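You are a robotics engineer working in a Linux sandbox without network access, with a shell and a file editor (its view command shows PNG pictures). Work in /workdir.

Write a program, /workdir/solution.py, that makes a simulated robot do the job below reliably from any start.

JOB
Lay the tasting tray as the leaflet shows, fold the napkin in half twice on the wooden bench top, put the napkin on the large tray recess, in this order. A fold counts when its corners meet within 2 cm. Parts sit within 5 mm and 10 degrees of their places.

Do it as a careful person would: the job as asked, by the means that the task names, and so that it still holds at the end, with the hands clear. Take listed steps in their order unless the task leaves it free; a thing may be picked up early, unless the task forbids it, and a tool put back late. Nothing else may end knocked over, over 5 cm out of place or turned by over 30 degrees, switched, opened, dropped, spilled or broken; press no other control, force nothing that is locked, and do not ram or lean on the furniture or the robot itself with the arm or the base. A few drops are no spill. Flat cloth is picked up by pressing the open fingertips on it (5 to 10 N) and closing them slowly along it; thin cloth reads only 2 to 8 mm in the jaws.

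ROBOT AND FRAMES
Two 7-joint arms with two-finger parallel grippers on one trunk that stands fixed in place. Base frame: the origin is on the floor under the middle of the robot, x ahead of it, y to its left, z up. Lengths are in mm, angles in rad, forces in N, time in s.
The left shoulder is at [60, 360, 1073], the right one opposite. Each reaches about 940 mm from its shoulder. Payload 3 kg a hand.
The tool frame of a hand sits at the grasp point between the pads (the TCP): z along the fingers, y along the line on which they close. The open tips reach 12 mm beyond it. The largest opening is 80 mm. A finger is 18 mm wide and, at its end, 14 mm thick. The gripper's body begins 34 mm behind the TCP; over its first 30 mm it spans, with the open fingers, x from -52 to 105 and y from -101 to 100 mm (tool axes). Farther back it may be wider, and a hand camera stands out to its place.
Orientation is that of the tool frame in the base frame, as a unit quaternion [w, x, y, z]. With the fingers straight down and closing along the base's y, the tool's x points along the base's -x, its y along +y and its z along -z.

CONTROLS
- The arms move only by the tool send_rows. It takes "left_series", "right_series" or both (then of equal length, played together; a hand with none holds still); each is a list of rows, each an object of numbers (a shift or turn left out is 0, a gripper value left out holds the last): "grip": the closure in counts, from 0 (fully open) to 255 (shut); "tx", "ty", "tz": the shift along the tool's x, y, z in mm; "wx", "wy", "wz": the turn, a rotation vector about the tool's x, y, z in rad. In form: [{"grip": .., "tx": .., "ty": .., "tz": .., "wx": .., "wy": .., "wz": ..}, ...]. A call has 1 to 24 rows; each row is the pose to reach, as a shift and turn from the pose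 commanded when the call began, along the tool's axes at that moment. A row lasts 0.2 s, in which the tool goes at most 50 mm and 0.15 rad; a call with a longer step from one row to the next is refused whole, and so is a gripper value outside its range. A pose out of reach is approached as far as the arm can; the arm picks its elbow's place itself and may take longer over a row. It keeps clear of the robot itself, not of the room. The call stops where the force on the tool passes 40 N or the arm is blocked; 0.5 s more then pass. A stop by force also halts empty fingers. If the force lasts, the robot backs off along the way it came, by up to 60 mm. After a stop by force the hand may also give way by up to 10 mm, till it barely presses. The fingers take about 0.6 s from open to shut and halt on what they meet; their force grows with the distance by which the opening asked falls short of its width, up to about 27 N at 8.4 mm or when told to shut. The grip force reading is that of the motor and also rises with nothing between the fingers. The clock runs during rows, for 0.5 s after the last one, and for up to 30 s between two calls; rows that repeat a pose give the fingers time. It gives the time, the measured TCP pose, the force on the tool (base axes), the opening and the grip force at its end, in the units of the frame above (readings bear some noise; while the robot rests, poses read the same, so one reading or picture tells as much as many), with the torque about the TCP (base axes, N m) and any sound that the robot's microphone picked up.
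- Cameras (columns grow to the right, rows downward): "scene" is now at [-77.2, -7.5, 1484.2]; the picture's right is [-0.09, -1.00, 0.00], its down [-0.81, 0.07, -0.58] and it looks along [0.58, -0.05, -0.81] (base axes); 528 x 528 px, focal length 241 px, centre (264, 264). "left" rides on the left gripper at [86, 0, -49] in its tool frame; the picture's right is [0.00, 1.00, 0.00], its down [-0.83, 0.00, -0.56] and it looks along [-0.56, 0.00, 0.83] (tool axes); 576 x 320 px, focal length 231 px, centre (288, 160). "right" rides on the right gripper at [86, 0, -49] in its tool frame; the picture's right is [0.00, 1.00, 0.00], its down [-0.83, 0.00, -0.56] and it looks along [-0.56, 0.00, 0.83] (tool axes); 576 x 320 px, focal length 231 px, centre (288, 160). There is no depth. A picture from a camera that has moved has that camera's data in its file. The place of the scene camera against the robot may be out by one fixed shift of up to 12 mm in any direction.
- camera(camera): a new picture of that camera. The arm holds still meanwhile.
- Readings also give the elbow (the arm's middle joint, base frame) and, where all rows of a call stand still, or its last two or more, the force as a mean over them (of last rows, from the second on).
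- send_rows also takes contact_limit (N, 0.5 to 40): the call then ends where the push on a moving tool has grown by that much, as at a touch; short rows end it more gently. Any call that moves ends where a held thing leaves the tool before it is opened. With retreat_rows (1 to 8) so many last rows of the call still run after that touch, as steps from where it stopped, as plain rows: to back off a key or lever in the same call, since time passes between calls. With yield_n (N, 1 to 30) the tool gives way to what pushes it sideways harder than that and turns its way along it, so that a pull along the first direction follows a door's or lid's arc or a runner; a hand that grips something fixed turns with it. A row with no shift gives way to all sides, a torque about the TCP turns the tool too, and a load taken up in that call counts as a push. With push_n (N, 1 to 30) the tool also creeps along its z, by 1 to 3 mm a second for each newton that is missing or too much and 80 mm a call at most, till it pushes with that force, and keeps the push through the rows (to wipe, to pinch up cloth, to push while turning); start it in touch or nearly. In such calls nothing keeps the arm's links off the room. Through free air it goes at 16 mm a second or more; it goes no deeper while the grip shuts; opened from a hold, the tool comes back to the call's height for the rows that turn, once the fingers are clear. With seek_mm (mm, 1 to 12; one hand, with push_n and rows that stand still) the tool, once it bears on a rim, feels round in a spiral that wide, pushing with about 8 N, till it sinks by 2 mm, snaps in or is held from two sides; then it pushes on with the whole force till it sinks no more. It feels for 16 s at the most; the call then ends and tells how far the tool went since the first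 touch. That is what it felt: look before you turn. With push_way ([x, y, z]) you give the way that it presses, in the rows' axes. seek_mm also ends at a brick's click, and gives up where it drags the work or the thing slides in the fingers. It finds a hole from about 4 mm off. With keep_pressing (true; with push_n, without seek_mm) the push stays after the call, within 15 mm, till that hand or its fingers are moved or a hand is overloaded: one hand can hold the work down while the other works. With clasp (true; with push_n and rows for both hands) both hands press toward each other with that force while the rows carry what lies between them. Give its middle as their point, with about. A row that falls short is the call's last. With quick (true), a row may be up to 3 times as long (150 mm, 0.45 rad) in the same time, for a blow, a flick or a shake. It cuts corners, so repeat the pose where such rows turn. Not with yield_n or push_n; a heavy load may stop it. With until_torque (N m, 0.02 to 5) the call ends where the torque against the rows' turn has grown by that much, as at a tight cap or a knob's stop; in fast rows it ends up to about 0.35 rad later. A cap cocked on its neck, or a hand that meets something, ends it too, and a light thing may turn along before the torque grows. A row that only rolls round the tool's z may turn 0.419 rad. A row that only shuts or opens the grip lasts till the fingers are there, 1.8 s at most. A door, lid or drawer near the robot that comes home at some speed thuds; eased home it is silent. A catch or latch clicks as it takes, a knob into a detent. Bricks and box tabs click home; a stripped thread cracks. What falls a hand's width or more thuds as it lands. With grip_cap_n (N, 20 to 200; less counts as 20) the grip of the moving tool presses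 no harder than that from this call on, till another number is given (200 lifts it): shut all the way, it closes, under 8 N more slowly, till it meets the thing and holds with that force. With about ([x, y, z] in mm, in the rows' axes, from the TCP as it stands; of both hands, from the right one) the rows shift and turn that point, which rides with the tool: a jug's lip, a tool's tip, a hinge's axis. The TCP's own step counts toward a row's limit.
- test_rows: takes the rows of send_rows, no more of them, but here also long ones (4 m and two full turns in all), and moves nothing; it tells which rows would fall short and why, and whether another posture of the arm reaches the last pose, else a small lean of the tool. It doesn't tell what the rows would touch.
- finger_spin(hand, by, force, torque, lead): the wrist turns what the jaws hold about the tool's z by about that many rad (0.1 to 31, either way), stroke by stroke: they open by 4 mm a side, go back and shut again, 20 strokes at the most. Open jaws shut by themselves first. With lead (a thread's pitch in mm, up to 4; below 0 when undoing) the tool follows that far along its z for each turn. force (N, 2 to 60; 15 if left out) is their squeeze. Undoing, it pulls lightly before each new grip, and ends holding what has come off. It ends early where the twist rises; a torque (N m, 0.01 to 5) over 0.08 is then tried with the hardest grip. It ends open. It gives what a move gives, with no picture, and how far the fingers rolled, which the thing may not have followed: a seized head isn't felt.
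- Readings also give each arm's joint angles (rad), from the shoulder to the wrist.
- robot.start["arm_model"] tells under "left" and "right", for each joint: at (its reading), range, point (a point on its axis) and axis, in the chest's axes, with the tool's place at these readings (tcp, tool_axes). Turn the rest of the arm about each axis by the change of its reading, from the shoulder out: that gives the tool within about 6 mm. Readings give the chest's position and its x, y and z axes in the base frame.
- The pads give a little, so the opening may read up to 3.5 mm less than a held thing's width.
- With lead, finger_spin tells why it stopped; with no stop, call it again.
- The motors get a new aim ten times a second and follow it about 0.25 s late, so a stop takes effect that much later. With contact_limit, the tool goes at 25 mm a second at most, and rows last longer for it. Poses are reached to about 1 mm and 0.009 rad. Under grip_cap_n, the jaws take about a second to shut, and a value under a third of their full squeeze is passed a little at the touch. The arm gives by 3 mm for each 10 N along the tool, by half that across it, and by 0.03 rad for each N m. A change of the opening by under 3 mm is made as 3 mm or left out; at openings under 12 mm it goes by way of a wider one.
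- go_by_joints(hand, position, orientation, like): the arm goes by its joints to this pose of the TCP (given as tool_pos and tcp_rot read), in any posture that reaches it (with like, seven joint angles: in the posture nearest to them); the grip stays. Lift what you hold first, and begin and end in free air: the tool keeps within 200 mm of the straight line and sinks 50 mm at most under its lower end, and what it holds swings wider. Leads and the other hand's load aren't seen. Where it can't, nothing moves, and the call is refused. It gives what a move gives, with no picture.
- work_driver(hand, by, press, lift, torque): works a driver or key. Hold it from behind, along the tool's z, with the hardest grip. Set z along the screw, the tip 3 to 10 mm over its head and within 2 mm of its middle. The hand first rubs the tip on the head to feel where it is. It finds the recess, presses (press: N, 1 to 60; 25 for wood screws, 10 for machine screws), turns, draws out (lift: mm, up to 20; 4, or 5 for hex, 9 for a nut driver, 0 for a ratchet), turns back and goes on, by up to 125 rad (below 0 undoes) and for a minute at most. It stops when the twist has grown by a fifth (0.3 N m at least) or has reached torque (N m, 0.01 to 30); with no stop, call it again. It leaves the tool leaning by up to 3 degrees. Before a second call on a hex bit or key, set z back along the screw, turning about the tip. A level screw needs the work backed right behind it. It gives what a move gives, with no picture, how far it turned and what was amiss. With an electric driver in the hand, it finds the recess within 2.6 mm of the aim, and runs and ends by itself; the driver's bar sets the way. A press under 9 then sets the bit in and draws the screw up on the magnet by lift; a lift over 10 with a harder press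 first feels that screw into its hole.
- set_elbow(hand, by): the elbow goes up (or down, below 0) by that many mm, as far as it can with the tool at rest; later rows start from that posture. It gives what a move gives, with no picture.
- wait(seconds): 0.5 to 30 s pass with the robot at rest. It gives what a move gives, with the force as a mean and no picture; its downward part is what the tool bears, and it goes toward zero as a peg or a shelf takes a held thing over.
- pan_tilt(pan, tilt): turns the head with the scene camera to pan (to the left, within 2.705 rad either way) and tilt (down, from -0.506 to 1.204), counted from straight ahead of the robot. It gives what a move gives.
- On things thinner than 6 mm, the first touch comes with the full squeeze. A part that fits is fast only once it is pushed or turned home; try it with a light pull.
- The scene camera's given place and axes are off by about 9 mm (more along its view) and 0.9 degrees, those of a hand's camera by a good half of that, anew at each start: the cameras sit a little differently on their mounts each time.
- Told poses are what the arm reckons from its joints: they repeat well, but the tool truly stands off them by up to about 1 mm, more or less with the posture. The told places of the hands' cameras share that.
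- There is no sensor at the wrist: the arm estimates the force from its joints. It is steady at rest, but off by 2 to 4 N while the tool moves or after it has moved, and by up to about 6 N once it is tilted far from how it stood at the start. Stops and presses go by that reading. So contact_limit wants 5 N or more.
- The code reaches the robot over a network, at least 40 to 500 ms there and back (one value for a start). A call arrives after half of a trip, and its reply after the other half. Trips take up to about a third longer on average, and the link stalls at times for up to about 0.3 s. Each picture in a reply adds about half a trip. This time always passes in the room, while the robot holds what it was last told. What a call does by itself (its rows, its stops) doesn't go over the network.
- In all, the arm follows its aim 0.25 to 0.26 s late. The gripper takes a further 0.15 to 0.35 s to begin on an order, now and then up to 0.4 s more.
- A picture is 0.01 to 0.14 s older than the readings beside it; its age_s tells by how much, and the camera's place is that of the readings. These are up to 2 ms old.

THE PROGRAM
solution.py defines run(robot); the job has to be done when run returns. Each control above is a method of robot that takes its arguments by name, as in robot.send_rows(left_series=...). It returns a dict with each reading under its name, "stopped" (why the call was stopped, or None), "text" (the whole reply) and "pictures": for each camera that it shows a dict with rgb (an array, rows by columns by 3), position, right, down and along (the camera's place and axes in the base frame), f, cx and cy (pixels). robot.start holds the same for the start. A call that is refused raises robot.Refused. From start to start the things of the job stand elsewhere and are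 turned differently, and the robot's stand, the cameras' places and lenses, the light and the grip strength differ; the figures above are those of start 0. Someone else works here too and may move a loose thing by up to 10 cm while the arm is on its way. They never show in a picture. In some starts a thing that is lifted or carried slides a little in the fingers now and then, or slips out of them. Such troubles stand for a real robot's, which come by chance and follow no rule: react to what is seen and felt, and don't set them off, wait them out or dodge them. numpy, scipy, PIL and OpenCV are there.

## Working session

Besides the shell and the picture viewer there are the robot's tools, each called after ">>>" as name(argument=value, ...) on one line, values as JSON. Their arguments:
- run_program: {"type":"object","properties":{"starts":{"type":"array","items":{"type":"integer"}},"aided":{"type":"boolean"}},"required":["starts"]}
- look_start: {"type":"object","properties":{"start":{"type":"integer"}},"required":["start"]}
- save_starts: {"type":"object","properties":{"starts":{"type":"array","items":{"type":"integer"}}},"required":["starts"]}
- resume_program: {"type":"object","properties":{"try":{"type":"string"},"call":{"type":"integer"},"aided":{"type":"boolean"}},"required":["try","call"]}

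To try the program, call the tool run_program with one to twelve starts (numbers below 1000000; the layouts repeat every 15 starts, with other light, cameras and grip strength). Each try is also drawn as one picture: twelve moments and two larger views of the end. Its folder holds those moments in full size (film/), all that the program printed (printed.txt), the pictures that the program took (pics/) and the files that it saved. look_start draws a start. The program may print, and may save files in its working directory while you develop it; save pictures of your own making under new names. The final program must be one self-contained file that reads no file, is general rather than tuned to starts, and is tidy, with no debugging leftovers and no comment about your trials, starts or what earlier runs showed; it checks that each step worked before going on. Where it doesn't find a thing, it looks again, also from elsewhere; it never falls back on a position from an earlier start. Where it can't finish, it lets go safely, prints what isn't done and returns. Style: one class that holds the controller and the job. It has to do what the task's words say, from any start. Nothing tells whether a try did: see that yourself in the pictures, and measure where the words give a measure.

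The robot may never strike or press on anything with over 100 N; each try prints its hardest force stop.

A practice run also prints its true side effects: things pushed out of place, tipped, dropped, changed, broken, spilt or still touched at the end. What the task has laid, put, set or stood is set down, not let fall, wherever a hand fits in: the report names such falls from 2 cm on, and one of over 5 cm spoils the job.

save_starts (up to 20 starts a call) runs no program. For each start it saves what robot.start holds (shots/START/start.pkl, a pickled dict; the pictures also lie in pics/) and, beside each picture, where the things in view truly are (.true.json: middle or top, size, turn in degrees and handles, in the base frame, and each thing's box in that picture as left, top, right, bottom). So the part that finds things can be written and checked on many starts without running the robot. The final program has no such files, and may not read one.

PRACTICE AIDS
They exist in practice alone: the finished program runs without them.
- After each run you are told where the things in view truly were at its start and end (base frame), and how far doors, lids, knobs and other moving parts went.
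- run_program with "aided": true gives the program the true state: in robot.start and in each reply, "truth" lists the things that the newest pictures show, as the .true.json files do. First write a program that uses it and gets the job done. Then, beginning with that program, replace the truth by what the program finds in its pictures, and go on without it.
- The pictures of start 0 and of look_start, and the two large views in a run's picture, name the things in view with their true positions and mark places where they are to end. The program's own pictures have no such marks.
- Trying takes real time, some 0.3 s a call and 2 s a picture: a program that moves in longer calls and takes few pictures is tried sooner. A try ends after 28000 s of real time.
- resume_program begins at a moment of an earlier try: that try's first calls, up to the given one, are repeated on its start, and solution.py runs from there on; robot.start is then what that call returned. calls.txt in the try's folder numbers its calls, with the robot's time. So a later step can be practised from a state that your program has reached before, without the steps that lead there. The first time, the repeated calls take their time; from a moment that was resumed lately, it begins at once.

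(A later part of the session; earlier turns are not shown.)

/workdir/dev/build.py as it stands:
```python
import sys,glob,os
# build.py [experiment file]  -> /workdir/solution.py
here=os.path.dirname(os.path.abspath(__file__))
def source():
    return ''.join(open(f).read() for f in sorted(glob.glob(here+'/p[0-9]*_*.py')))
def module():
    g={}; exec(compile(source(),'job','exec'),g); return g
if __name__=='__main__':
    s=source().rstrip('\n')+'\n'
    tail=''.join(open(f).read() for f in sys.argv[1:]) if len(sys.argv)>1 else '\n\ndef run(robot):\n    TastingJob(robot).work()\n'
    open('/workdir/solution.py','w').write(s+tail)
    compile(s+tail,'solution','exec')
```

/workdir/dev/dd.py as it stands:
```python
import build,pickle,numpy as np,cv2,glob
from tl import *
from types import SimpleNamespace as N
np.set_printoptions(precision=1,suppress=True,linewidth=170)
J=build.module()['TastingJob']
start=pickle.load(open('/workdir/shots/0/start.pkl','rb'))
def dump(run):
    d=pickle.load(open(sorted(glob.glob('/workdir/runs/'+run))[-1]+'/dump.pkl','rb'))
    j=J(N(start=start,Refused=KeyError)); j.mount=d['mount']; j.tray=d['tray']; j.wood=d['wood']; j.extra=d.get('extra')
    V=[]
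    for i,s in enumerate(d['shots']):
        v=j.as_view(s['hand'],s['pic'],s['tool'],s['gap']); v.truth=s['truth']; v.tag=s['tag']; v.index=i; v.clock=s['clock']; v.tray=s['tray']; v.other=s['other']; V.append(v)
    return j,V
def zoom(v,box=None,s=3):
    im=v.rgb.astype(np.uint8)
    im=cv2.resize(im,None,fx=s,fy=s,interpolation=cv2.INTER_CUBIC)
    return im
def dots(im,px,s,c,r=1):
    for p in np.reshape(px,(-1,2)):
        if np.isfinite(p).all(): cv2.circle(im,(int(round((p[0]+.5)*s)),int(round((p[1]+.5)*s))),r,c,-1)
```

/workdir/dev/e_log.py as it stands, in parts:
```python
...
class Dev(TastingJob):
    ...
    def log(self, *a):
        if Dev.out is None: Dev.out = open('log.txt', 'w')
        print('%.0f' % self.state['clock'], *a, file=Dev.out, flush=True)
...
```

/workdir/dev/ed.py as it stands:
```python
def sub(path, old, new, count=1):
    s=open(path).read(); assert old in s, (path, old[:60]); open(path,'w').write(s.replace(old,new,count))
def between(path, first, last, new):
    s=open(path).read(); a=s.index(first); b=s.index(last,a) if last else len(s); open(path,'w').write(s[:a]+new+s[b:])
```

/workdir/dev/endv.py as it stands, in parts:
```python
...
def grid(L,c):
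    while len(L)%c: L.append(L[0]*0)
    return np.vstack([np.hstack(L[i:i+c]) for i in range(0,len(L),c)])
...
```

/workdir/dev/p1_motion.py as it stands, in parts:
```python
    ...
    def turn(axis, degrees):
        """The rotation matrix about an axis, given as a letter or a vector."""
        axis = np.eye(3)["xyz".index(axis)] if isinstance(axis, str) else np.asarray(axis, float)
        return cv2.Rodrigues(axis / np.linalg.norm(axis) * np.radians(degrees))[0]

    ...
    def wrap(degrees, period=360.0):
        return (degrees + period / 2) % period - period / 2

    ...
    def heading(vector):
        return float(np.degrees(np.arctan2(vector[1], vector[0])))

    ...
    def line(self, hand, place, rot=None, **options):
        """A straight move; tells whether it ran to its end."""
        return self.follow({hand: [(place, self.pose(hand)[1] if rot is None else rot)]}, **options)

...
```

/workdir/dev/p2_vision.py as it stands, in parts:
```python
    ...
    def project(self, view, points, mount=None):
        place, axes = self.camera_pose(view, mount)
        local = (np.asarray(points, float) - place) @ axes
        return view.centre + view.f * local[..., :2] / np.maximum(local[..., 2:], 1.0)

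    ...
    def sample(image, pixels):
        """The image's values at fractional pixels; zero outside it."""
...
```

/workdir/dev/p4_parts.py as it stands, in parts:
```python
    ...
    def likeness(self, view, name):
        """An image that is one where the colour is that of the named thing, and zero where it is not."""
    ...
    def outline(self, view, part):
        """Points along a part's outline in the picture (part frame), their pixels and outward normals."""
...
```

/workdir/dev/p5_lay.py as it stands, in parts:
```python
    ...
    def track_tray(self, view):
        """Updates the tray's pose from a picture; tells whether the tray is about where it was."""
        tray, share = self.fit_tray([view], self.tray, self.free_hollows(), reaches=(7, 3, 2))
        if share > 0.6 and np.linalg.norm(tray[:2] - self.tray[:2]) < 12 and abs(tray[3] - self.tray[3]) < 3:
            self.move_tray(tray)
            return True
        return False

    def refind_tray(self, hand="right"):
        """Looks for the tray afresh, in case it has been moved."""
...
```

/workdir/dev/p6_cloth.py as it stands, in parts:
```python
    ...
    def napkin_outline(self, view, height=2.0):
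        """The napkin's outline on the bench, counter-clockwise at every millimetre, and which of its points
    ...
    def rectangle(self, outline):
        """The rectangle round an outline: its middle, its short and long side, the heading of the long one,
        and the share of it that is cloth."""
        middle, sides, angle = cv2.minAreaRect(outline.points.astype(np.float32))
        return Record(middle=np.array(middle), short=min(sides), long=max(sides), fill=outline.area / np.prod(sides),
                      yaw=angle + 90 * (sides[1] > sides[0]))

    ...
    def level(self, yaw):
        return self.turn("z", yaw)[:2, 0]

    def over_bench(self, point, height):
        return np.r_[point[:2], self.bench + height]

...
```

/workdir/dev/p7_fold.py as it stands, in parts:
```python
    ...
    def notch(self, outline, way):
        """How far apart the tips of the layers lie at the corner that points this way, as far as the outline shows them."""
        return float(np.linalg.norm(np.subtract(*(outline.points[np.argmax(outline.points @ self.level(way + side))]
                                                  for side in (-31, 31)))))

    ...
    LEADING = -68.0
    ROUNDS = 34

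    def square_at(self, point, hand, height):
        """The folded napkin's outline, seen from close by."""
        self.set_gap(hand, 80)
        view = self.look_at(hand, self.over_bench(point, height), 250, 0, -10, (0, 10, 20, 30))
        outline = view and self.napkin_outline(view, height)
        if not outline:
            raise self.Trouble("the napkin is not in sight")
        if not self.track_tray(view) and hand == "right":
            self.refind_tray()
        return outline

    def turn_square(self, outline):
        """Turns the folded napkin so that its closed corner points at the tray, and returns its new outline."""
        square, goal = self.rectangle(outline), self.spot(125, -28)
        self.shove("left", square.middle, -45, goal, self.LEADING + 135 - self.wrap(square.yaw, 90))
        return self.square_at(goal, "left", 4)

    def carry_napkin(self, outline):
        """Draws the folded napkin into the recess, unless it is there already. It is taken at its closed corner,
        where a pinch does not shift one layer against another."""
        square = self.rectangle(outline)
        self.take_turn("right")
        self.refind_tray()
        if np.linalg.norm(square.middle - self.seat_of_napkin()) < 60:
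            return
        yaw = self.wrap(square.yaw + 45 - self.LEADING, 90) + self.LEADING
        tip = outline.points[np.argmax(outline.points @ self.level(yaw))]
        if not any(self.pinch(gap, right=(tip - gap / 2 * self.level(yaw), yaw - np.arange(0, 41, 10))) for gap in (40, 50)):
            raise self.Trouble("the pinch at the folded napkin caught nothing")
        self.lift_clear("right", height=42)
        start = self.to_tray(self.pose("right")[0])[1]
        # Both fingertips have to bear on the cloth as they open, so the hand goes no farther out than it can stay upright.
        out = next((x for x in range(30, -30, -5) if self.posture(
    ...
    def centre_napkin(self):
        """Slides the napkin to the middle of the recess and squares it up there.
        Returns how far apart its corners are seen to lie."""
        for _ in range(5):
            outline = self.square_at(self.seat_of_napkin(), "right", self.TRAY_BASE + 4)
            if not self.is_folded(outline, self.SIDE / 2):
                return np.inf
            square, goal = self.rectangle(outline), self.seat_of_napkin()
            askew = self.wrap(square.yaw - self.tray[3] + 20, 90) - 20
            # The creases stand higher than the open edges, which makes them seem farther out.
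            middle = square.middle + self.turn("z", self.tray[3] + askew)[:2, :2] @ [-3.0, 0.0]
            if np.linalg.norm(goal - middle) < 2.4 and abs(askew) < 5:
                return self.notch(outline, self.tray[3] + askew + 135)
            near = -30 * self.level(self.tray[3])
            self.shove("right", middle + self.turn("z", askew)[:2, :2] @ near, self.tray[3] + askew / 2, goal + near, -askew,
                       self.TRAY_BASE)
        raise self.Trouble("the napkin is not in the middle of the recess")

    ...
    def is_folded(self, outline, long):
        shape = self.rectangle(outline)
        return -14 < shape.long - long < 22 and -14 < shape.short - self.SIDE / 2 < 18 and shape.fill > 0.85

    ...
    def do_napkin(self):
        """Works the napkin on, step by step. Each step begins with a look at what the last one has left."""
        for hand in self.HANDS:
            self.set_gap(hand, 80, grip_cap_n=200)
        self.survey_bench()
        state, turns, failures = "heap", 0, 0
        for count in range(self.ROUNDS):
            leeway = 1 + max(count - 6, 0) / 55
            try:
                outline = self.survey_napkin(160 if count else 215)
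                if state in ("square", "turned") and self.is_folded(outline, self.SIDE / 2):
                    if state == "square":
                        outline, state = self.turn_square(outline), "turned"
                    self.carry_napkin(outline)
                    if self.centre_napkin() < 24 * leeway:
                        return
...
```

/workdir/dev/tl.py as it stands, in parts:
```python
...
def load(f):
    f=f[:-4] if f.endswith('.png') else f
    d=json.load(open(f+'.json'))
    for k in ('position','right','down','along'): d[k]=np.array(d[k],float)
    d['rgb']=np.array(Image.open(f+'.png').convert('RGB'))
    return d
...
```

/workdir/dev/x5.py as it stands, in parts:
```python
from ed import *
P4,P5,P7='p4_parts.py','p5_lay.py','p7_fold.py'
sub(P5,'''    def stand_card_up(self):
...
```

View /tmp/a.png

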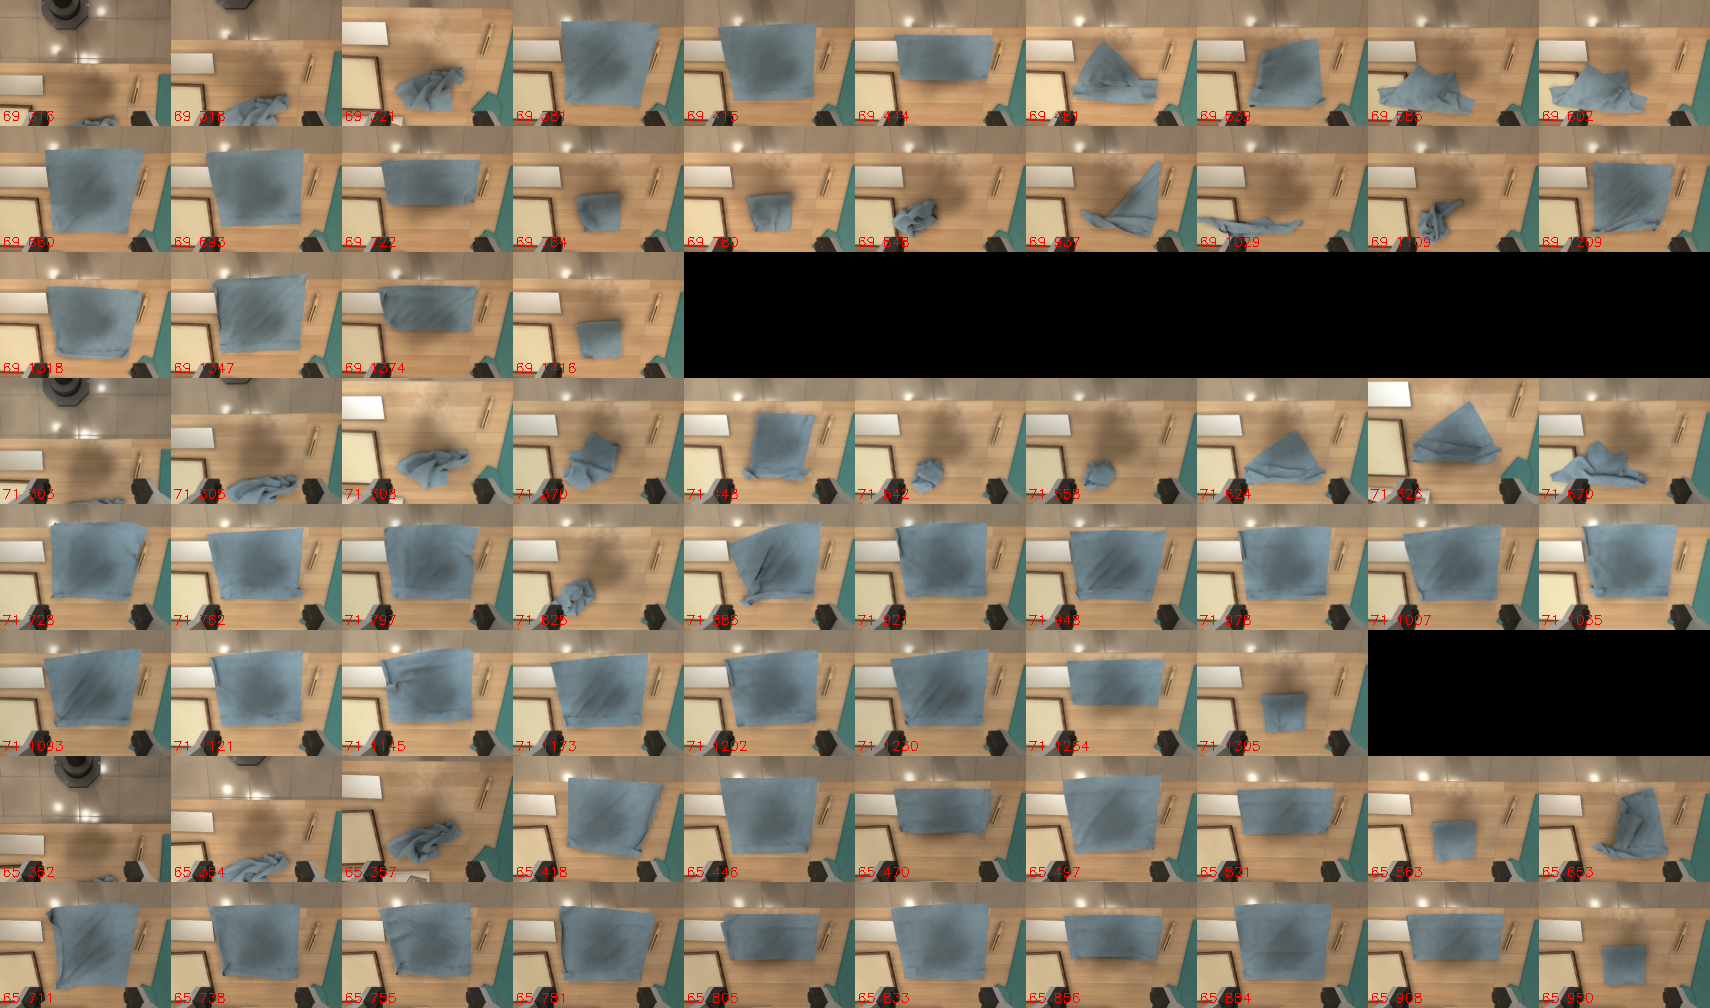

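```bash
cd /workdir/dev; cat > t_t.py <<'E'
from dd import *
from scipy.spatial.distance import pdist
from scipy import ndimage
A=pickle.load(open('/tmp/sq.pkl','rb'))+[d for d in pickle.load(open('/tmp/sq2.pkl','rb')) if d['run'][:3]=='071']
def steps(self, view, outline, way, height, LEN=46):
    tip = outline.points[np.argmax(outline.points @ self.level(way))]
    grey = np.log(view.rgb.mean(-1) + 4)
    cloth = cv2.erode((self.likeness(view, "napkin") > 0.5).astype(np.float32), np.ones((5, 5)))
    out=[]
    for side in (1, -1):
        best=(0,0,0); allv=[]
        for slant in range(-16, 17, 2):
            cells = self.grid((-50, 0), (0.1, LEN), 1.0, 0.0) * [1, -side, 1]
            cells[..., 0] += cells[..., 1] * np.tan(np.radians(slant))
            pts = self.over_bench(tip, height) + cells @ self.turn("z", way - 45 * side).T
            px = self.project(view, pts); g = self.sample(grey, px); ok = self.sample(cloth, px) > 0.99
            k = np.array([-1,-1,2,2,0,-2,-2,1,1.])/4
            k = np.array([-.5,0,1,1,0,-1,-1,0,.5])
            k = np.array([-0.4,0.5,1,0,-1,-0.5,0.4])
            r = ndimage.correlate1d(g, k, axis=0); v = ndimage.minimum_filter1d(ok, len(k), axis=0); v[:3]=False
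            n = v.sum(1); s = np.where(n > 25, (r * v).sum(1) / np.sqrt(np.maximum(n, 1)), 0)
            allv.append(s[n>25])
            i = int(np.argmax(s))
            if s[i] > best[0]: best = (s[i], 50 - i, slant)
        a=np.concatenate(allv); out.append((best[0] / (1.48*np.median(np.abs(a-np.median(a)))), best[1], best[2]))
    return out
R=[]
for d in A:
    j=J(N(start=start,Refused=KeyError)); j.mount,j.wood,j.tray=d['mount'],d['wood'],d['tray']; v=d['view']
    h=j.TRAY_BASE+4 if v.hand=='right' else 4
    o=j.napkin_outline(v,h)
    if not j.is_folded(o,j.SIDE/2): continue
    sq=j.rectangle(o); c=d['corners'].mean(0)[:2]-sq.middle
    way=j.wrap(sq.yaw+45-j.heading(c),90)+j.heading(c)
    S=steps(j,v,o,way,h)
    R.append((pdist(d['corners']).max(),d['run'],v.hand[0],j.notch(o,way),S))
for r in sorted(R,key=lambda r:-r[0]):
    if r[0]>17 or any(z>3.8 and i>14 for z,i,s in r[4]): print('%3.0f %-12s %s notch %2.0f'%r[:4],*['   z %4.1f inset %2d sl %3d'%s for s in r[4]])
print(len(R))
E
python3 t_t.py
```

```text
 43 058_start31  r notch 34    z  6.2 inset 25 sl  -6    z  1.9 inset  1 sl  -2
 43 058_start31  r notch 36    z  4.8 inset 25 sl  -6    z  1.6 inset 17 sl  -6
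 43 061_start31  r notch 36    z  5.5 inset 25 sl  -6    z  1.6 inset 10 sl  10
 38 058_start31  r notch 30    z  5.7 inset 22 sl  -8    z  2.1 inset  9 sl  12
 36 060_start31  r notch 16    z  5.7 inset 24 sl  -2    z  1.9 inset 43 sl   6
 36 071_start71  r notch 14    z  6.2 inset  5 sl   2    z  8.8 inset 16 sl  10
 36 058_start31  r notch  4    z  5.1 inset 23 sl -10    z  1.5 inset  4 sl -14
 36 054_start17  l notch 28    z  7.5 inset  7 sl  -2    z  2.5 inset 24 sl   2
 35 057_start31  r notch  3    z  7.0 inset 26 sl -14    z  1.4 inset  8 sl  -4
 35 057_start31  r notch  2    z  7.0 inset 27 sl -16    z  2.6 inset  7 sl  -4
 30 052_start3   r notch  4    z  2.0 inset 16 sl  -4    z  1.8 inset 20 sl -16
 29 053_start1   r notch 29    z  6.3 inset 21 sl  -8    z  3.0 inset 13 sl  16
 29 059_start31  r notch  4    z  6.2 inset 18 sl -14    z  1.7 inset 10 sl  16
 29 053_start1   r notch 28    z  4.8 inset 21 sl  -4    z  2.7 inset  1 sl   4
 28 052_start3   r notch  2    z  2.9 inset 28 sl  -6    z  3.7 inset 14 sl   4
 25 054_start20  r notch  2    z  7.3 inset 13 sl   4    z  2.8 inset 38 sl  10
 24 054_start20  r notch  3    z  7.4 inset 14 sl   0    z  2.7 inset 39 sl  10
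 24 052_start3   l notch  6    z  1.8 inset 12 sl  -6    z  4.0 inset  1 sl -12
 23 053_start1   l notch 21    z 13.5 inset 14 sl   0    z  2.3 inset 11 sl  10
 23 057_start32  r notch  5    z  6.6 inset 15 sl  -4    z  1.8 inset 10 sl   2
 23 054_start20  l notch  4    z 14.3 inset  1 sl   8    z  2.4 inset 29 sl   6
 22 057_start32  r notch  4    z  9.2 inset 16 sl  -2    z  2.1 inset  1 sl -14
 20 063_start49  l notch  7    z  4.1 inset 11 sl  -4    z  8.0 inset 46 sl -14
 19 057_start34  r notch 21    z  6.5 inset 14 sl  -2    z  2.3 inset 39 sl  16
 19 057_start39  r notch  4    z  3.6 inset 21 sl -16    z  3.1 inset 33 sl -14
 18 063_start51  r notch  4    z  3.4 inset 44 sl   6    z  2.3 inset  1 sl  -6
 18 057_start31  l notch  2    z  1.5 inset 44 sl  16    z  2.8 inset 43 sl   2
 18 057_start34  r notch 21    z  5.3 inset 13 sl  -2    z  2.7 inset 26 sl -16
 18 062_start31  l notch  3    z  3.0 inset 20 sl  12    z  1.4 inset 44 sl -12
 17 057_start39  r notch  3    z  2.8 inset 12 sl  -4    z  4.0 inset  1 sl  -4
 17 071_start69  r notch  3    z  2.1 inset 16 sl   4    z  1.8 inset 17 sl  12
 17 057_start39  r notch  5    z  2.6 inset 14 sl  -6    z  3.9 inset  1 sl  -4
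 17 063_start51  r notch  2    z  4.3 inset  1 sl   6    z  3.0 inset  1 sl  -6
 15 057_start34  l notch 16    z  2.2 inset 40 sl -12    z  4.2 inset 47 sl  12
 11 057_start42  l notch  2    z  2.4 inset 45 sl  16    z  4.5 inset 47 sl  12
  7 071_start67  r notch  6    z  6.1 inset  1 sl   4    z  3.9 inset 46 sl   8
  6 057_start44  l notch  4    z  3.1 inset 42 sl  16    z  3.9 inset 45 sl  10
112
```

```bash
cd /workdir/dev; cp p7_fold.py old14_p7.txt; python3 - <<'E'
from ed import *
sub('p7_fold.py','''        if not self.track_tray(view) and hand == "right":
            self.refind_tray()
        return outline
''','''        if not self.track_tray(view) and hand == "right":
            self.refind_tray()
        return Record(**vars(outline), view=view, height=height)

    def top_falls_short(self, outline, way):
        """Whether the top layer ends well inside the corner that points this way. The outline does not show that,
        but the layer's edge does, as a faint step in brightness along a line."""
        view, tip = outline.view, outline.points[np.argmax(outline.points @ self.level(way))]
        grey = np.log(view.rgb.mean(-1) + 4)
        cloth = cv2.erode((self.likeness(view, "napkin") > 0.5).astype(np.float32), np.ones((5, 5)))
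        for side in (1, -1):
            insets, steps = [], []
            for slant in np.tan(np.radians(np.arange(-16, 17, 2))):
                cells = self.grid((-43, 0), (0.1, 46), 1.0, 0.0) * [1, -side, 1]
                slanted = cells + slant * cells[..., 1:2] * [1, 0, 0]
                pixels = self.project(view, self.over_bench(tip, outline.height) + slanted @ self.turn("z", way - 45 * side).T)
                step = ndimage.correlate1d(self.sample(grey, pixels), [-0.4, 0.5, 1, 0, -1, -0.5, 0.4], axis=0)
                inside = ndimage.minimum_filter1d(self.sample(cloth, pixels) > 0.99, 7, axis=0, mode="constant")
                rows = inside.sum(1) > 25
                insets += list(-cells[rows, 0, 0])
                steps += list((step * inside).sum(1)[rows] / np.sqrt(inside.sum(1)[rows]))
            if steps and insets[np.argmax(steps)] >= 15 and max(steps) > 7 * np.median(np.abs(steps - np.median(steps))):
                return True
        return False
''')
sub('p7_fold.py','''                return self.notch(outline, self.tray[3] + askew + 135)
''','''                way = self.tray[3] + askew + 135
                return np.inf if self.top_falls_short(outline, way) else self.notch(outline, way)
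''')
sub('p7_fold.py','ROUNDS = 34','ROUNDS = 46')
sub('p7_fold.py','max(count - 6, 0) / 55','max(count - 6, 0) / 85')
E
cat > t_u.py <<'E'
from dd import *
from scipy.spatial.distance import pdist
A=pickle.load(open('/tmp/sq.pkl','rb'))+[d for d in pickle.load(open('/tmp/sq2.pkl','rb')) if d['run'][:3]=='071']
R=[]
for d in A:
    j=J(N(start=start,Refused=KeyError)); j.mount,j.wood,j.tray=d['mount'],d['wood'],d['tray']; v=d['view']
    if v.hand!='right': continue
    h=j.TRAY_BASE+4
    o=j.napkin_outline(v,h)
    if not j.is_folded(o,j.SIDE/2): continue
    sq=j.rectangle(o); way=j.tray[3]+j.wrap(sq.yaw-j.tray[3]+20,90)-20+135
    R.append((int(pdist(d['corners']).max()),j.top_falls_short(N(**vars(o),view=v,height=h),way)))
print('flagged',sorted(a for a,b in R if b)); print('passed',sorted(a for a,b in R if not b))
E
python3 t_u.py; cat e_6.py | head -40; python3 build.py e_log.py e_cloth.py e_6.py
```

```text
flagged [22, 23, 28, 28, 29, 35, 35, 35, 35, 36, 38, 42, 43, 43]
passed [6, 6, 6, 6, 6, 7, 7, 7, 7, 7, 7, 7, 8, 8, 8, 9, 9, 9, 9, 9, 9, 9, 9, 9, 9, 9, 10, 10, 10, 11, 11, 11, 12, 12, 12, 12, 12, 13, 13, 13, 13, 13, 13, 13, 14, 14, 14, 14, 14, 15, 16, 16, 16, 16, 17, 17, 17, 17, 17, 18, 18, 18, 24, 25, 28, 29]


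def run(robot):
    j = Cl(robot)
    try:
        j.lay_tray(j.calibrate())
    except Exception:
        j.log(traceback.format_exc())
    try:
        j.log('MARK LAID')
        j.CAP = j.state['clock'] + 1000
        j.do_napkin()
        j.check_tray()
        j.final()
    except BaseException:
        j.log(traceback.format_exc())
    try: j.hands_clear()
    except Exception: j.log(traceback.format_exc())
    j.dump()
```

```bash
cd /workdir; ls dev | head -80; wc -l solution.py dev/final_v1.py
```

```text
base0.py
build.py
cal.pkl
cv.py
cv1.py
cv2_.py
data.py
dd.py
e1.py
e_1.py
e_2.py
e_3.py
e_4.py
e_5.py
e_6.py
e_7.py
e_8.py
e_9.py
e_c2.py
e_c3.py
e_cloth.py
e_collect.py
e_d.py
e_d2.py
e_d3.py
e_f1.py
e_f2.py
e_k2.py
e_lay.py
e_log.py
e_m.py
e_q.py
e_tmp.py
e_u.py
e_ul.py
e_v.py
ed.py
endv.py
f2v.py
fake.py
fake2.py
final_0315.py
final_v1.py
hg.py
hh.py
hl.py
hs.py
lg.sh
lr.py
lv.py
mp.py
mr.py
mv.py
mv2.py
nl.sh
ns.py
old10_p6.txt
old10_p7.txt
old11_p4.txt
old11_p5.txt
old11_p7.txt
old12_p5.txt
old12_p6.txt
old12_p7.txt
old13_p4.txt
old13_p5.txt
old13_p6.txt
old13_p7.txt
old14_p4.txt
old14_p5.txt
old14_p7.txt
old2_p6.txt
old2_p7.txt
old3_p6.txt
old3_p7.txt
old4_p6.txt
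old4_p7.txt
old5_p6.txt
old5_p7.txt
old6_wipe.txt
  2567 solution.py
  2343 dev/final_v1.py
  4910 total
```

```bash
cd /workdir/dev; diff old14_p7.txt p7_fold.py; cat e_log.py e_cloth.py e_6.py
```

```text
422c422
<     ROUNDS = 34
---
>     ROUNDS = 46
433c433,454
<         return outline
---
>         return Record(**vars(outline), view=view, height=height)
> 
>     def top_falls_short(self, outline, way):
>         """Whether the top layer ends well inside the corner that points this way. The outline does not show that,
>         but the layer's edge does, as a faint step in brightness along a line."""
>         view, tip = outline.view, outline.points[np.argmax(outline.points @ self.level(way))]
>         grey = np.log(view.rgb.mean(-1) + 4)
>         cloth = cv2.erode((self.likeness(view, "napkin") > 0.5).astype(np.float32), np.ones((5, 5)))
>         for side in (1, -1):
>             insets, steps = [], []
>             for slant in np.tan(np.radians(np.arange(-16, 17, 2))):
>                 cells = self.grid((-43, 0), (0.1, 46), 1.0, 0.0) * [1, -side, 1]
>                 slanted = cells + slant * cells[..., 1:2] * [1, 0, 0]
>                 pixels = self.project(view, self.over_bench(tip, outline.height) + slanted @ self.turn("z", way - 45 * side).T)
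>                 step = ndimage.correlate1d(self.sample(grey, pixels), [-0.4, 0.5, 1, 0, -1, -0.5, 0.4], axis=0)
>                 inside = ndimage.minimum_filter1d(self.sample(cloth, pixels) > 0.99, 7, axis=0, mode="constant")
>                 rows = inside.sum(1) > 25
>                 insets += list(-cells[rows, 0, 0])
>                 steps += list((step * inside).sum(1)[rows] / np.sqrt(inside.sum(1)[rows]))
>             if steps and insets[np.argmax(steps)] >= 15 and max(steps) > 7 * np.median(np.abs(steps - np.median(steps))):
>                 return True
>         return False
474c495,496
<                 return self.notch(outline, self.tray[3] + askew + 135)
---
>                 way = self.tray[3] + askew + 135
>                 return np.inf if self.top_falls_short(outline, way) else self.notch(outline, way)
497c519
<             leeway = 1 + max(count - 6, 0) / 55
---
>             leeway = 1 + max(count - 6, 0) / 85


import pickle, traceback, time, os
np.set_printoptions(precision=1, suppress=True, linewidth=170)
class Dev(TastingJob):
    out = None
    def log(self, *a):
        if Dev.out is None: Dev.out = open('log.txt', 'w')
        print('%.0f' % self.state['clock'], *a, file=Dev.out, flush=True)
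    def shoot(self, hand):
        o = self.robot.camera(camera=hand)
        v = self.as_view(hand, o['pictures'][hand], self.pose(hand), self.gap(hand))
        v.truth = o.get('truth', [])
        self.last_truth = v.truth
        self.shots = getattr(self, 'shots', [])
        import inspect
        tag = '/'.join(f.function for f in inspect.stack()[1:5] if f.function not in ('look_at', 'wrapped', 'run', '<listcomp>', '<module>', '_run_code', '_run_module_as_main'))
        v.index = len(self.shots)
        self.shots.append(dict(hand=hand, pic=o['pictures'][hand], tool=v.tool, gap=v.gap, truth=v.truth, tag=tag, clock=self.state['clock'],
                               tray=None if self.tray is None else self.tray.copy(), other=self.pose('left' if hand == 'right' else 'right')))
        nap = [t for t in v.truth if t['name'] == 'napkin']
        if nap and getattr(self, 'show_napkin', False): self.log('   shot', v.index, hand, tag, np.array(nap[0]['own_corners']).astype(int).tolist(), nap[0]['lies_open'])
        return v
    def call(self, control, **a):
        ok = super().call(control, **a)
        if not ok: self.log('  STOP', self.state['stopped'][:70].replace('the force on the tool','F').replace('stopped in ','').replace('changed by as much as','chg'), 'z', [(round(float(self.pose(h)[0][2]),1), self.state[h+'_force']) for h in self.HANDS if h+'_series' in a])
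        extra = [x for x in self.state['text'].split('\n') if not x.startswith(('left', 'right', 'chest', 'head', 'clock', 'stopped'))]
        extra = [x for x in extra if x.strip() and 'stops so far' not in x and 'picture' not in x]
        if extra: self.log('  TEXT', str(extra)[:160])
        return ok
    def truth_of(self, part):
        key = {'cake': 'petit', 'fork': 'fork'}.get(part.kind, 'card')
        c = part.place + (27 * part.rot[:, 0] if part.kind == 'fork' else -5.5 * part.rot[:, 2] if part.kind == 'card' else 0)
        T = [t for t in self.last_truth if key in t['name']]
        if not T: return ''
        t = min(T, key=lambda t: np.linalg.norm(t['centre'] - c))
        return 'err %s yaw %.0f tilt %s/%.0f' % (c - t['centre'], self.wrap(self.heading(part.rot[:, 0]) - t['yaw'] - 90, 90), t['tilt'], np.degrees(np.arccos(min(1, part.rot[2, 2]))))
    def inspect(self, slot):
        p = super().inspect(slot); self.log('inspect', slot, p.place, '%.2f' % p.support, self.truth_of(p)); return p
    def search_for(self, slot):
        self.log('search', slot); super().search_for(slot)
    def pick(self, slot, hand, plan):
        ok = super().pick(slot, hand, plan)
        self.log('pick', slot, hand, ok, 'cost %.1f' % plan.cost, plan.hold[0], 'pitch %.0f' % np.degrees(np.arcsin(plan.hold[1][2, 0])), 'lean', plan.lean, 'gap', self.gap(hand), self.state[hand + '_grasp_force']); return ok
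    def put_down(self, slot, hand, plan, relay):
        h = plan.hold[0].copy()
        try: r = super().put_down(slot, hand, plan, relay)
        except self.Trouble as e: self.log('TROUBLE', e); raise
        if np.abs(h - plan.hold[0]).max() > 1: self.log('  HOLD changed', slot, h, plan.hold[0])
        return r
    def route(self, slot, hand, hold, place, rot):
        t = time.process_time(); w = super().route(slot, hand, hold, place, rot)
        top = max(p[2] for p, _ in w) - self.bench - hold[0][2] - self.STANCE[self.loose[slot].kind]
        self.log('  route', slot, len(w), 'top %.0f' % top, 'HIGH' if top > 45 else '', 'cpu %.1f' % (time.process_time() - t)); return w
    def carry(self, slot, hand, hold, place, rot):
        try: super().carry(slot, hand, hold, place, rot)
        finally:
            if 'truth' in self.robot.start:
                self.shoot(hand); self.log('  carried', slot, self.gap(hand), self.truth_of(self.held_part(hand, self.loose[slot], hold)))
    def set_gap(self, hand, gap, rows=1, **k):
        if gap == 14 and self.lane is None and 'truth' in self.robot.start:
            self.shoot(hand); t=[t for t in self.last_truth if 'card' in t['name']]
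            if t: self.log('  card before release', self.to_tray(t[0]['centre']), t[0]['tilt'], self.to_tray(self.pose(hand)[0]))
        return super().set_gap(hand, gap, rows, **k)
    def follow(self, paths, **k):
        ok = super().follow(paths, **k)
        if not ok and not self.state['stopped']: self.log('  SHORT', {h: (self.pose(h)[0], p[-1][0], self.joints(h)) for h, p in paths.items()})
        return ok
    def measure_seated(self, slot, views):
        part, ok = super().measure_seated(slot, views)
        self.log('seated', slot, ok, part.place - self.seat(slot).place, '%.2f' % part.support, self.truth_of(part)); return part, ok
    def dump(self):
        pickle.dump(dict(shots=getattr(self, 'shots', []), mount=self.mount, tray=self.tray, wood=self.wood, laid=self.laid, extra=getattr(self, 'extra', None), model=self.model, more=getattr(self, 'more', {})), open('dump.pkl', 'wb'))


class Cl(Dev):
    show_napkin = False
    def note(self, t): self.log('NOTE', t)
    def own(self):
        nap = [t for t in getattr(self, 'last_truth', []) if t['name'] == 'napkin']
        return np.array(nap[0]['own_corners'], float) if nap else None
    def held_corner(self, hand):
        C = self.own()
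        if C is None: return ''
        d = np.linalg.norm(C - self.pose(hand)[0], axis=1); k = np.argsort(d)
        return 'c%d@%.0f' % (k[0], d[k[0]]) + (' c%d@%.0f' % (k[1], d[k[1]]) if d[k[1]] < 70 else '')
    def snap(self, tag):
        if 'truth' not in self.robot.start and not getattr(self, 'aided', False): return
        o = self.robot.camera(camera='scene')
        self.more = getattr(self, 'more', {}); self.scenes = getattr(self, 'scenes', [])
        self.scenes.append((tag, self.state['clock'], o['pictures']['scene'], o.get('truth', [])))
        if any(t['name'] == 'napkin' for t in o.get('truth', [])): self.last_truth = o['truth']
        self.extra = self.scenes
        self.log('SNAP', tag, self.corner_list())
    def pinch(self, *a, **aims):
        ok = super().pinch(*a, **aims)
        for hand in aims:
            self.shoot(hand)
        self.log('pinch', *['%s y%.0f p%.0f gap %.1f %s;' % (h[0], self.yaw_of(h), np.degrees(np.arcsin(-self.pose(h)[1][2, 0])), self.gap(h), self.held_corner(h)) for h in aims])
        return ok
    def touch_down(self, poses):
        super().touch_down(poses)
        self.log('touch', [(round(self.pose(h)[0][2] - p[2], 1), self.state[h + '_force'][2]) for h, (p, R) in poses.items()])
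    def farthest_corner(self, o, way):
        c = super().farthest_corner(o, way); C = self.own()
        t = '' if C is None else 'c%d@%.0f' % (np.argmin(np.linalg.norm(C[:, :2] - c.tip, axis=1)), np.linalg.norm(C[:, :2] - c.tip, axis=1).min())
        self.log('corner', c.tip.round(), '%.0f open %.0f blunt %.0f' % (self.heading(c.inward), c.opening, c.blunt), c.sure, c.clean, t); return c
    def hanging_shape(self):
        S = super().hanging_shape(); C = self.own(); p = S[S[:, 2] < S[:, 2].min() + 4].mean(0); top = self.pose('left')[0]
        self.log('hangs', (p - top).round(), '' if C is None else (C[np.argsort(C[:, 2])[:2]] - p).round().tolist()); return S
    def catch_tip(self):
        super().catch_tip(); self.shoot('right')
        self.log('caught', self.gap('right'), 'y%.0f' % self.yaw_of('right'), self.held_corner('right'))
    def stretch(self, most):
        a = self.span(); s = super().stretch(most); self.log('stretch %.0f -> %.0f of %.0f' % (a, s, most)); return s
    def survey_bench(self):
        super().survey_bench(); self.log('lane', self.lane.origin, '%.1f' % self.lane.yaw); self.more = dict(getattr(self, 'more', {}), lane=self.lane)
    def call(self, control, **a):
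        if 'contact_limit' in a and self.lane is not None:
            ok = TastingJob.call(self, control, **a)
            if not ok and 'passed its limit' in self.state['stopped']: self.log('  STOP 40', self.state['stopped'][:60])
            return ok
        q = self.joints(a['hand']) if control == 'set_elbow' else None
        ok = super().call(control, **a)
        if q is not None: self.log('elbow', a['hand'][0], q[:3], self.joints(a['hand'])[:3])
        if control == 'wait' and self.lane is not None: self.snap('hang')
        return ok
    def corner_list(self, lane=None):
        C = self.own()
        if C is None: return ''
        return ' '.join('%d,%d,%d' % tuple(c) for c in np.c_[self.on_lane(C[:, :2], lane), C[:, 2] - 740].round().astype(int))
    def pairs(self, n):
        C = self.own()
        return '' if C is None else np.sort(np.linalg.norm(C[:, None] - C, axis=-1)[np.triu_indices(4, 1)])[:n].round().astype(int)
    def is_folded(self, o, long):
        r = self.rectangle(o); ok = super().is_folded(o, long)
        self.log('MARK folded', int(long), ok, '%.0fx%.0f fill %.2f' % (r.long, r.short, r.fill), self.pairs(2 if long > 200 else 6), self.corner_list()); return ok
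    def final(self):
        self.take_turn('left'); self.set_gap('left', 80)
        v = self.look_at('left', self.from_tray((0, 102, 0)), 330, 0, 0, (0, 10, 20, 30))
        t = [t for t in v.truth if t['name'] == 'napkin']
        if t: self.log('MARK final', (self.to_tray(t[0]['centre']) - [0, 102.3, 0]).round(), self.pairs(6))
    def middle_holds(self, o, leeway):
        m = super().middle_holds(o, leeway)
        self.log('MARK middles', m and self.on_lane(np.array(m[0])).round().astype(int).tolist(), self.corner_list()); return m
    def hem_holds(self, o):
        m = super().hem_holds(o)
        self.log('MARK hem', m and self.on_lane(np.array(m[0])).round().astype(int).tolist(), self.corner_list()); return m
    def spread_napkin(self, o):
        self.log('MARK spread', self.on_lane(o[0]).round()); super().spread_napkin(o)
    def fetch_napkin(self, o):
        self.log('MARK fetch'); super().fetch_napkin(o)
    def tail_of(self, strip):
        t = super().tail_of(strip); self.log('MARK tail %.0f' % t, self.corner_list(strip)); return t
    def centre_napkin(self):
        r = super().centre_napkin(); self.log('MARK centred notch %.0f' % r, self.pairs(6)); return r
    def survey_napkin(self, along):
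        if self.state['clock'] > self.CAP: raise KeyboardInterrupt
        return super().survey_napkin(along)
    CAP = 1700
    def is_neat_strip(self, o, leeway):
        ok = super().is_neat_strip(o, leeway)
        if self.rectangle(o).short < 185: self.log('MARK flaws', self.strip_flaws(o), ok)
        return ok
    def draw_tail(self, hand):
        self.log('STEP draw_tail', hand); super().draw_tail(hand)
    def second_fold(self, *a):
        self.log('STEP second_fold'); r = super().second_fold(*a); self.log('MARK f2 done seen %.0f' % r, self.pairs(6), self.corner_list(self.strip)); return r
    def flatten_corner(self, *a):
        self.snap('f2'); self.log('MARK f2 released', self.pairs(6), self.corner_list(self.strip)); super().flatten_corner(*a)
    def strip_at_brink(self):
        s = self.strip = super().strip_at_brink(); self.log('MARK strip', '%.1f len %.0f over %.0f sides %.0f %.0f' % (s.yaw, s.length, s.overhang, s.side, s.far_side), self.corner_list(s)); return s
    def far_corner(self, o, s):
        n = super().far_corner(o, s)
        if self.has_cloth('left'): self.log('MARK far', n, 'gap', self.gap('left'), self.corner_list(s))
        return n
    def carry_napkin(self, *a):
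        self.log('STEP carry_napkin'); return super().carry_napkin(*a)
    def square_at(self, *a):
        o = super().square_at(*a); r = self.rectangle(o)
        self.log('MARK square', (self.to_tray(np.r_[r.middle, 0])[:2] - [0, 102.3]).round(), '%.0f %.0fx%.0f' % (self.wrap(r.yaw - self.tray[3], 90), r.long, r.short), self.pairs(6)); return o
    def see_corner(self, near):
        c = super().see_corner(near); C = self.own()
        if C is not None:
            k = np.argsort(np.linalg.norm(C[:, :2] - c.tip, axis=1))[:2]; F = self.turn('z', self.heading(c.inward))[:2, :2]
            self.log('MARK tips', self.on_lane(c.tip).round(), 'open %.0f' % c.opening, *['c%d %s z%.0f' % (i, ((C[i, :2] - c.tip) @ F).round().astype(int), C[i, 2] - 740) for i in k])
        return c


def run(robot):
    j = Cl(robot)
    try:
        j.lay_tray(j.calibrate())
    except Exception:
        j.log(traceback.format_exc())
    try:
        j.log('MARK LAID')
        j.CAP = j.state['clock'] + 1000
        j.do_napkin()
        j.check_tray()
        j.final()
    except BaseException:
        j.log(traceback.format_exc())
    try: j.hands_clear()
    except Exception: j.log(traceback.format_exc())
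    j.dump()
```

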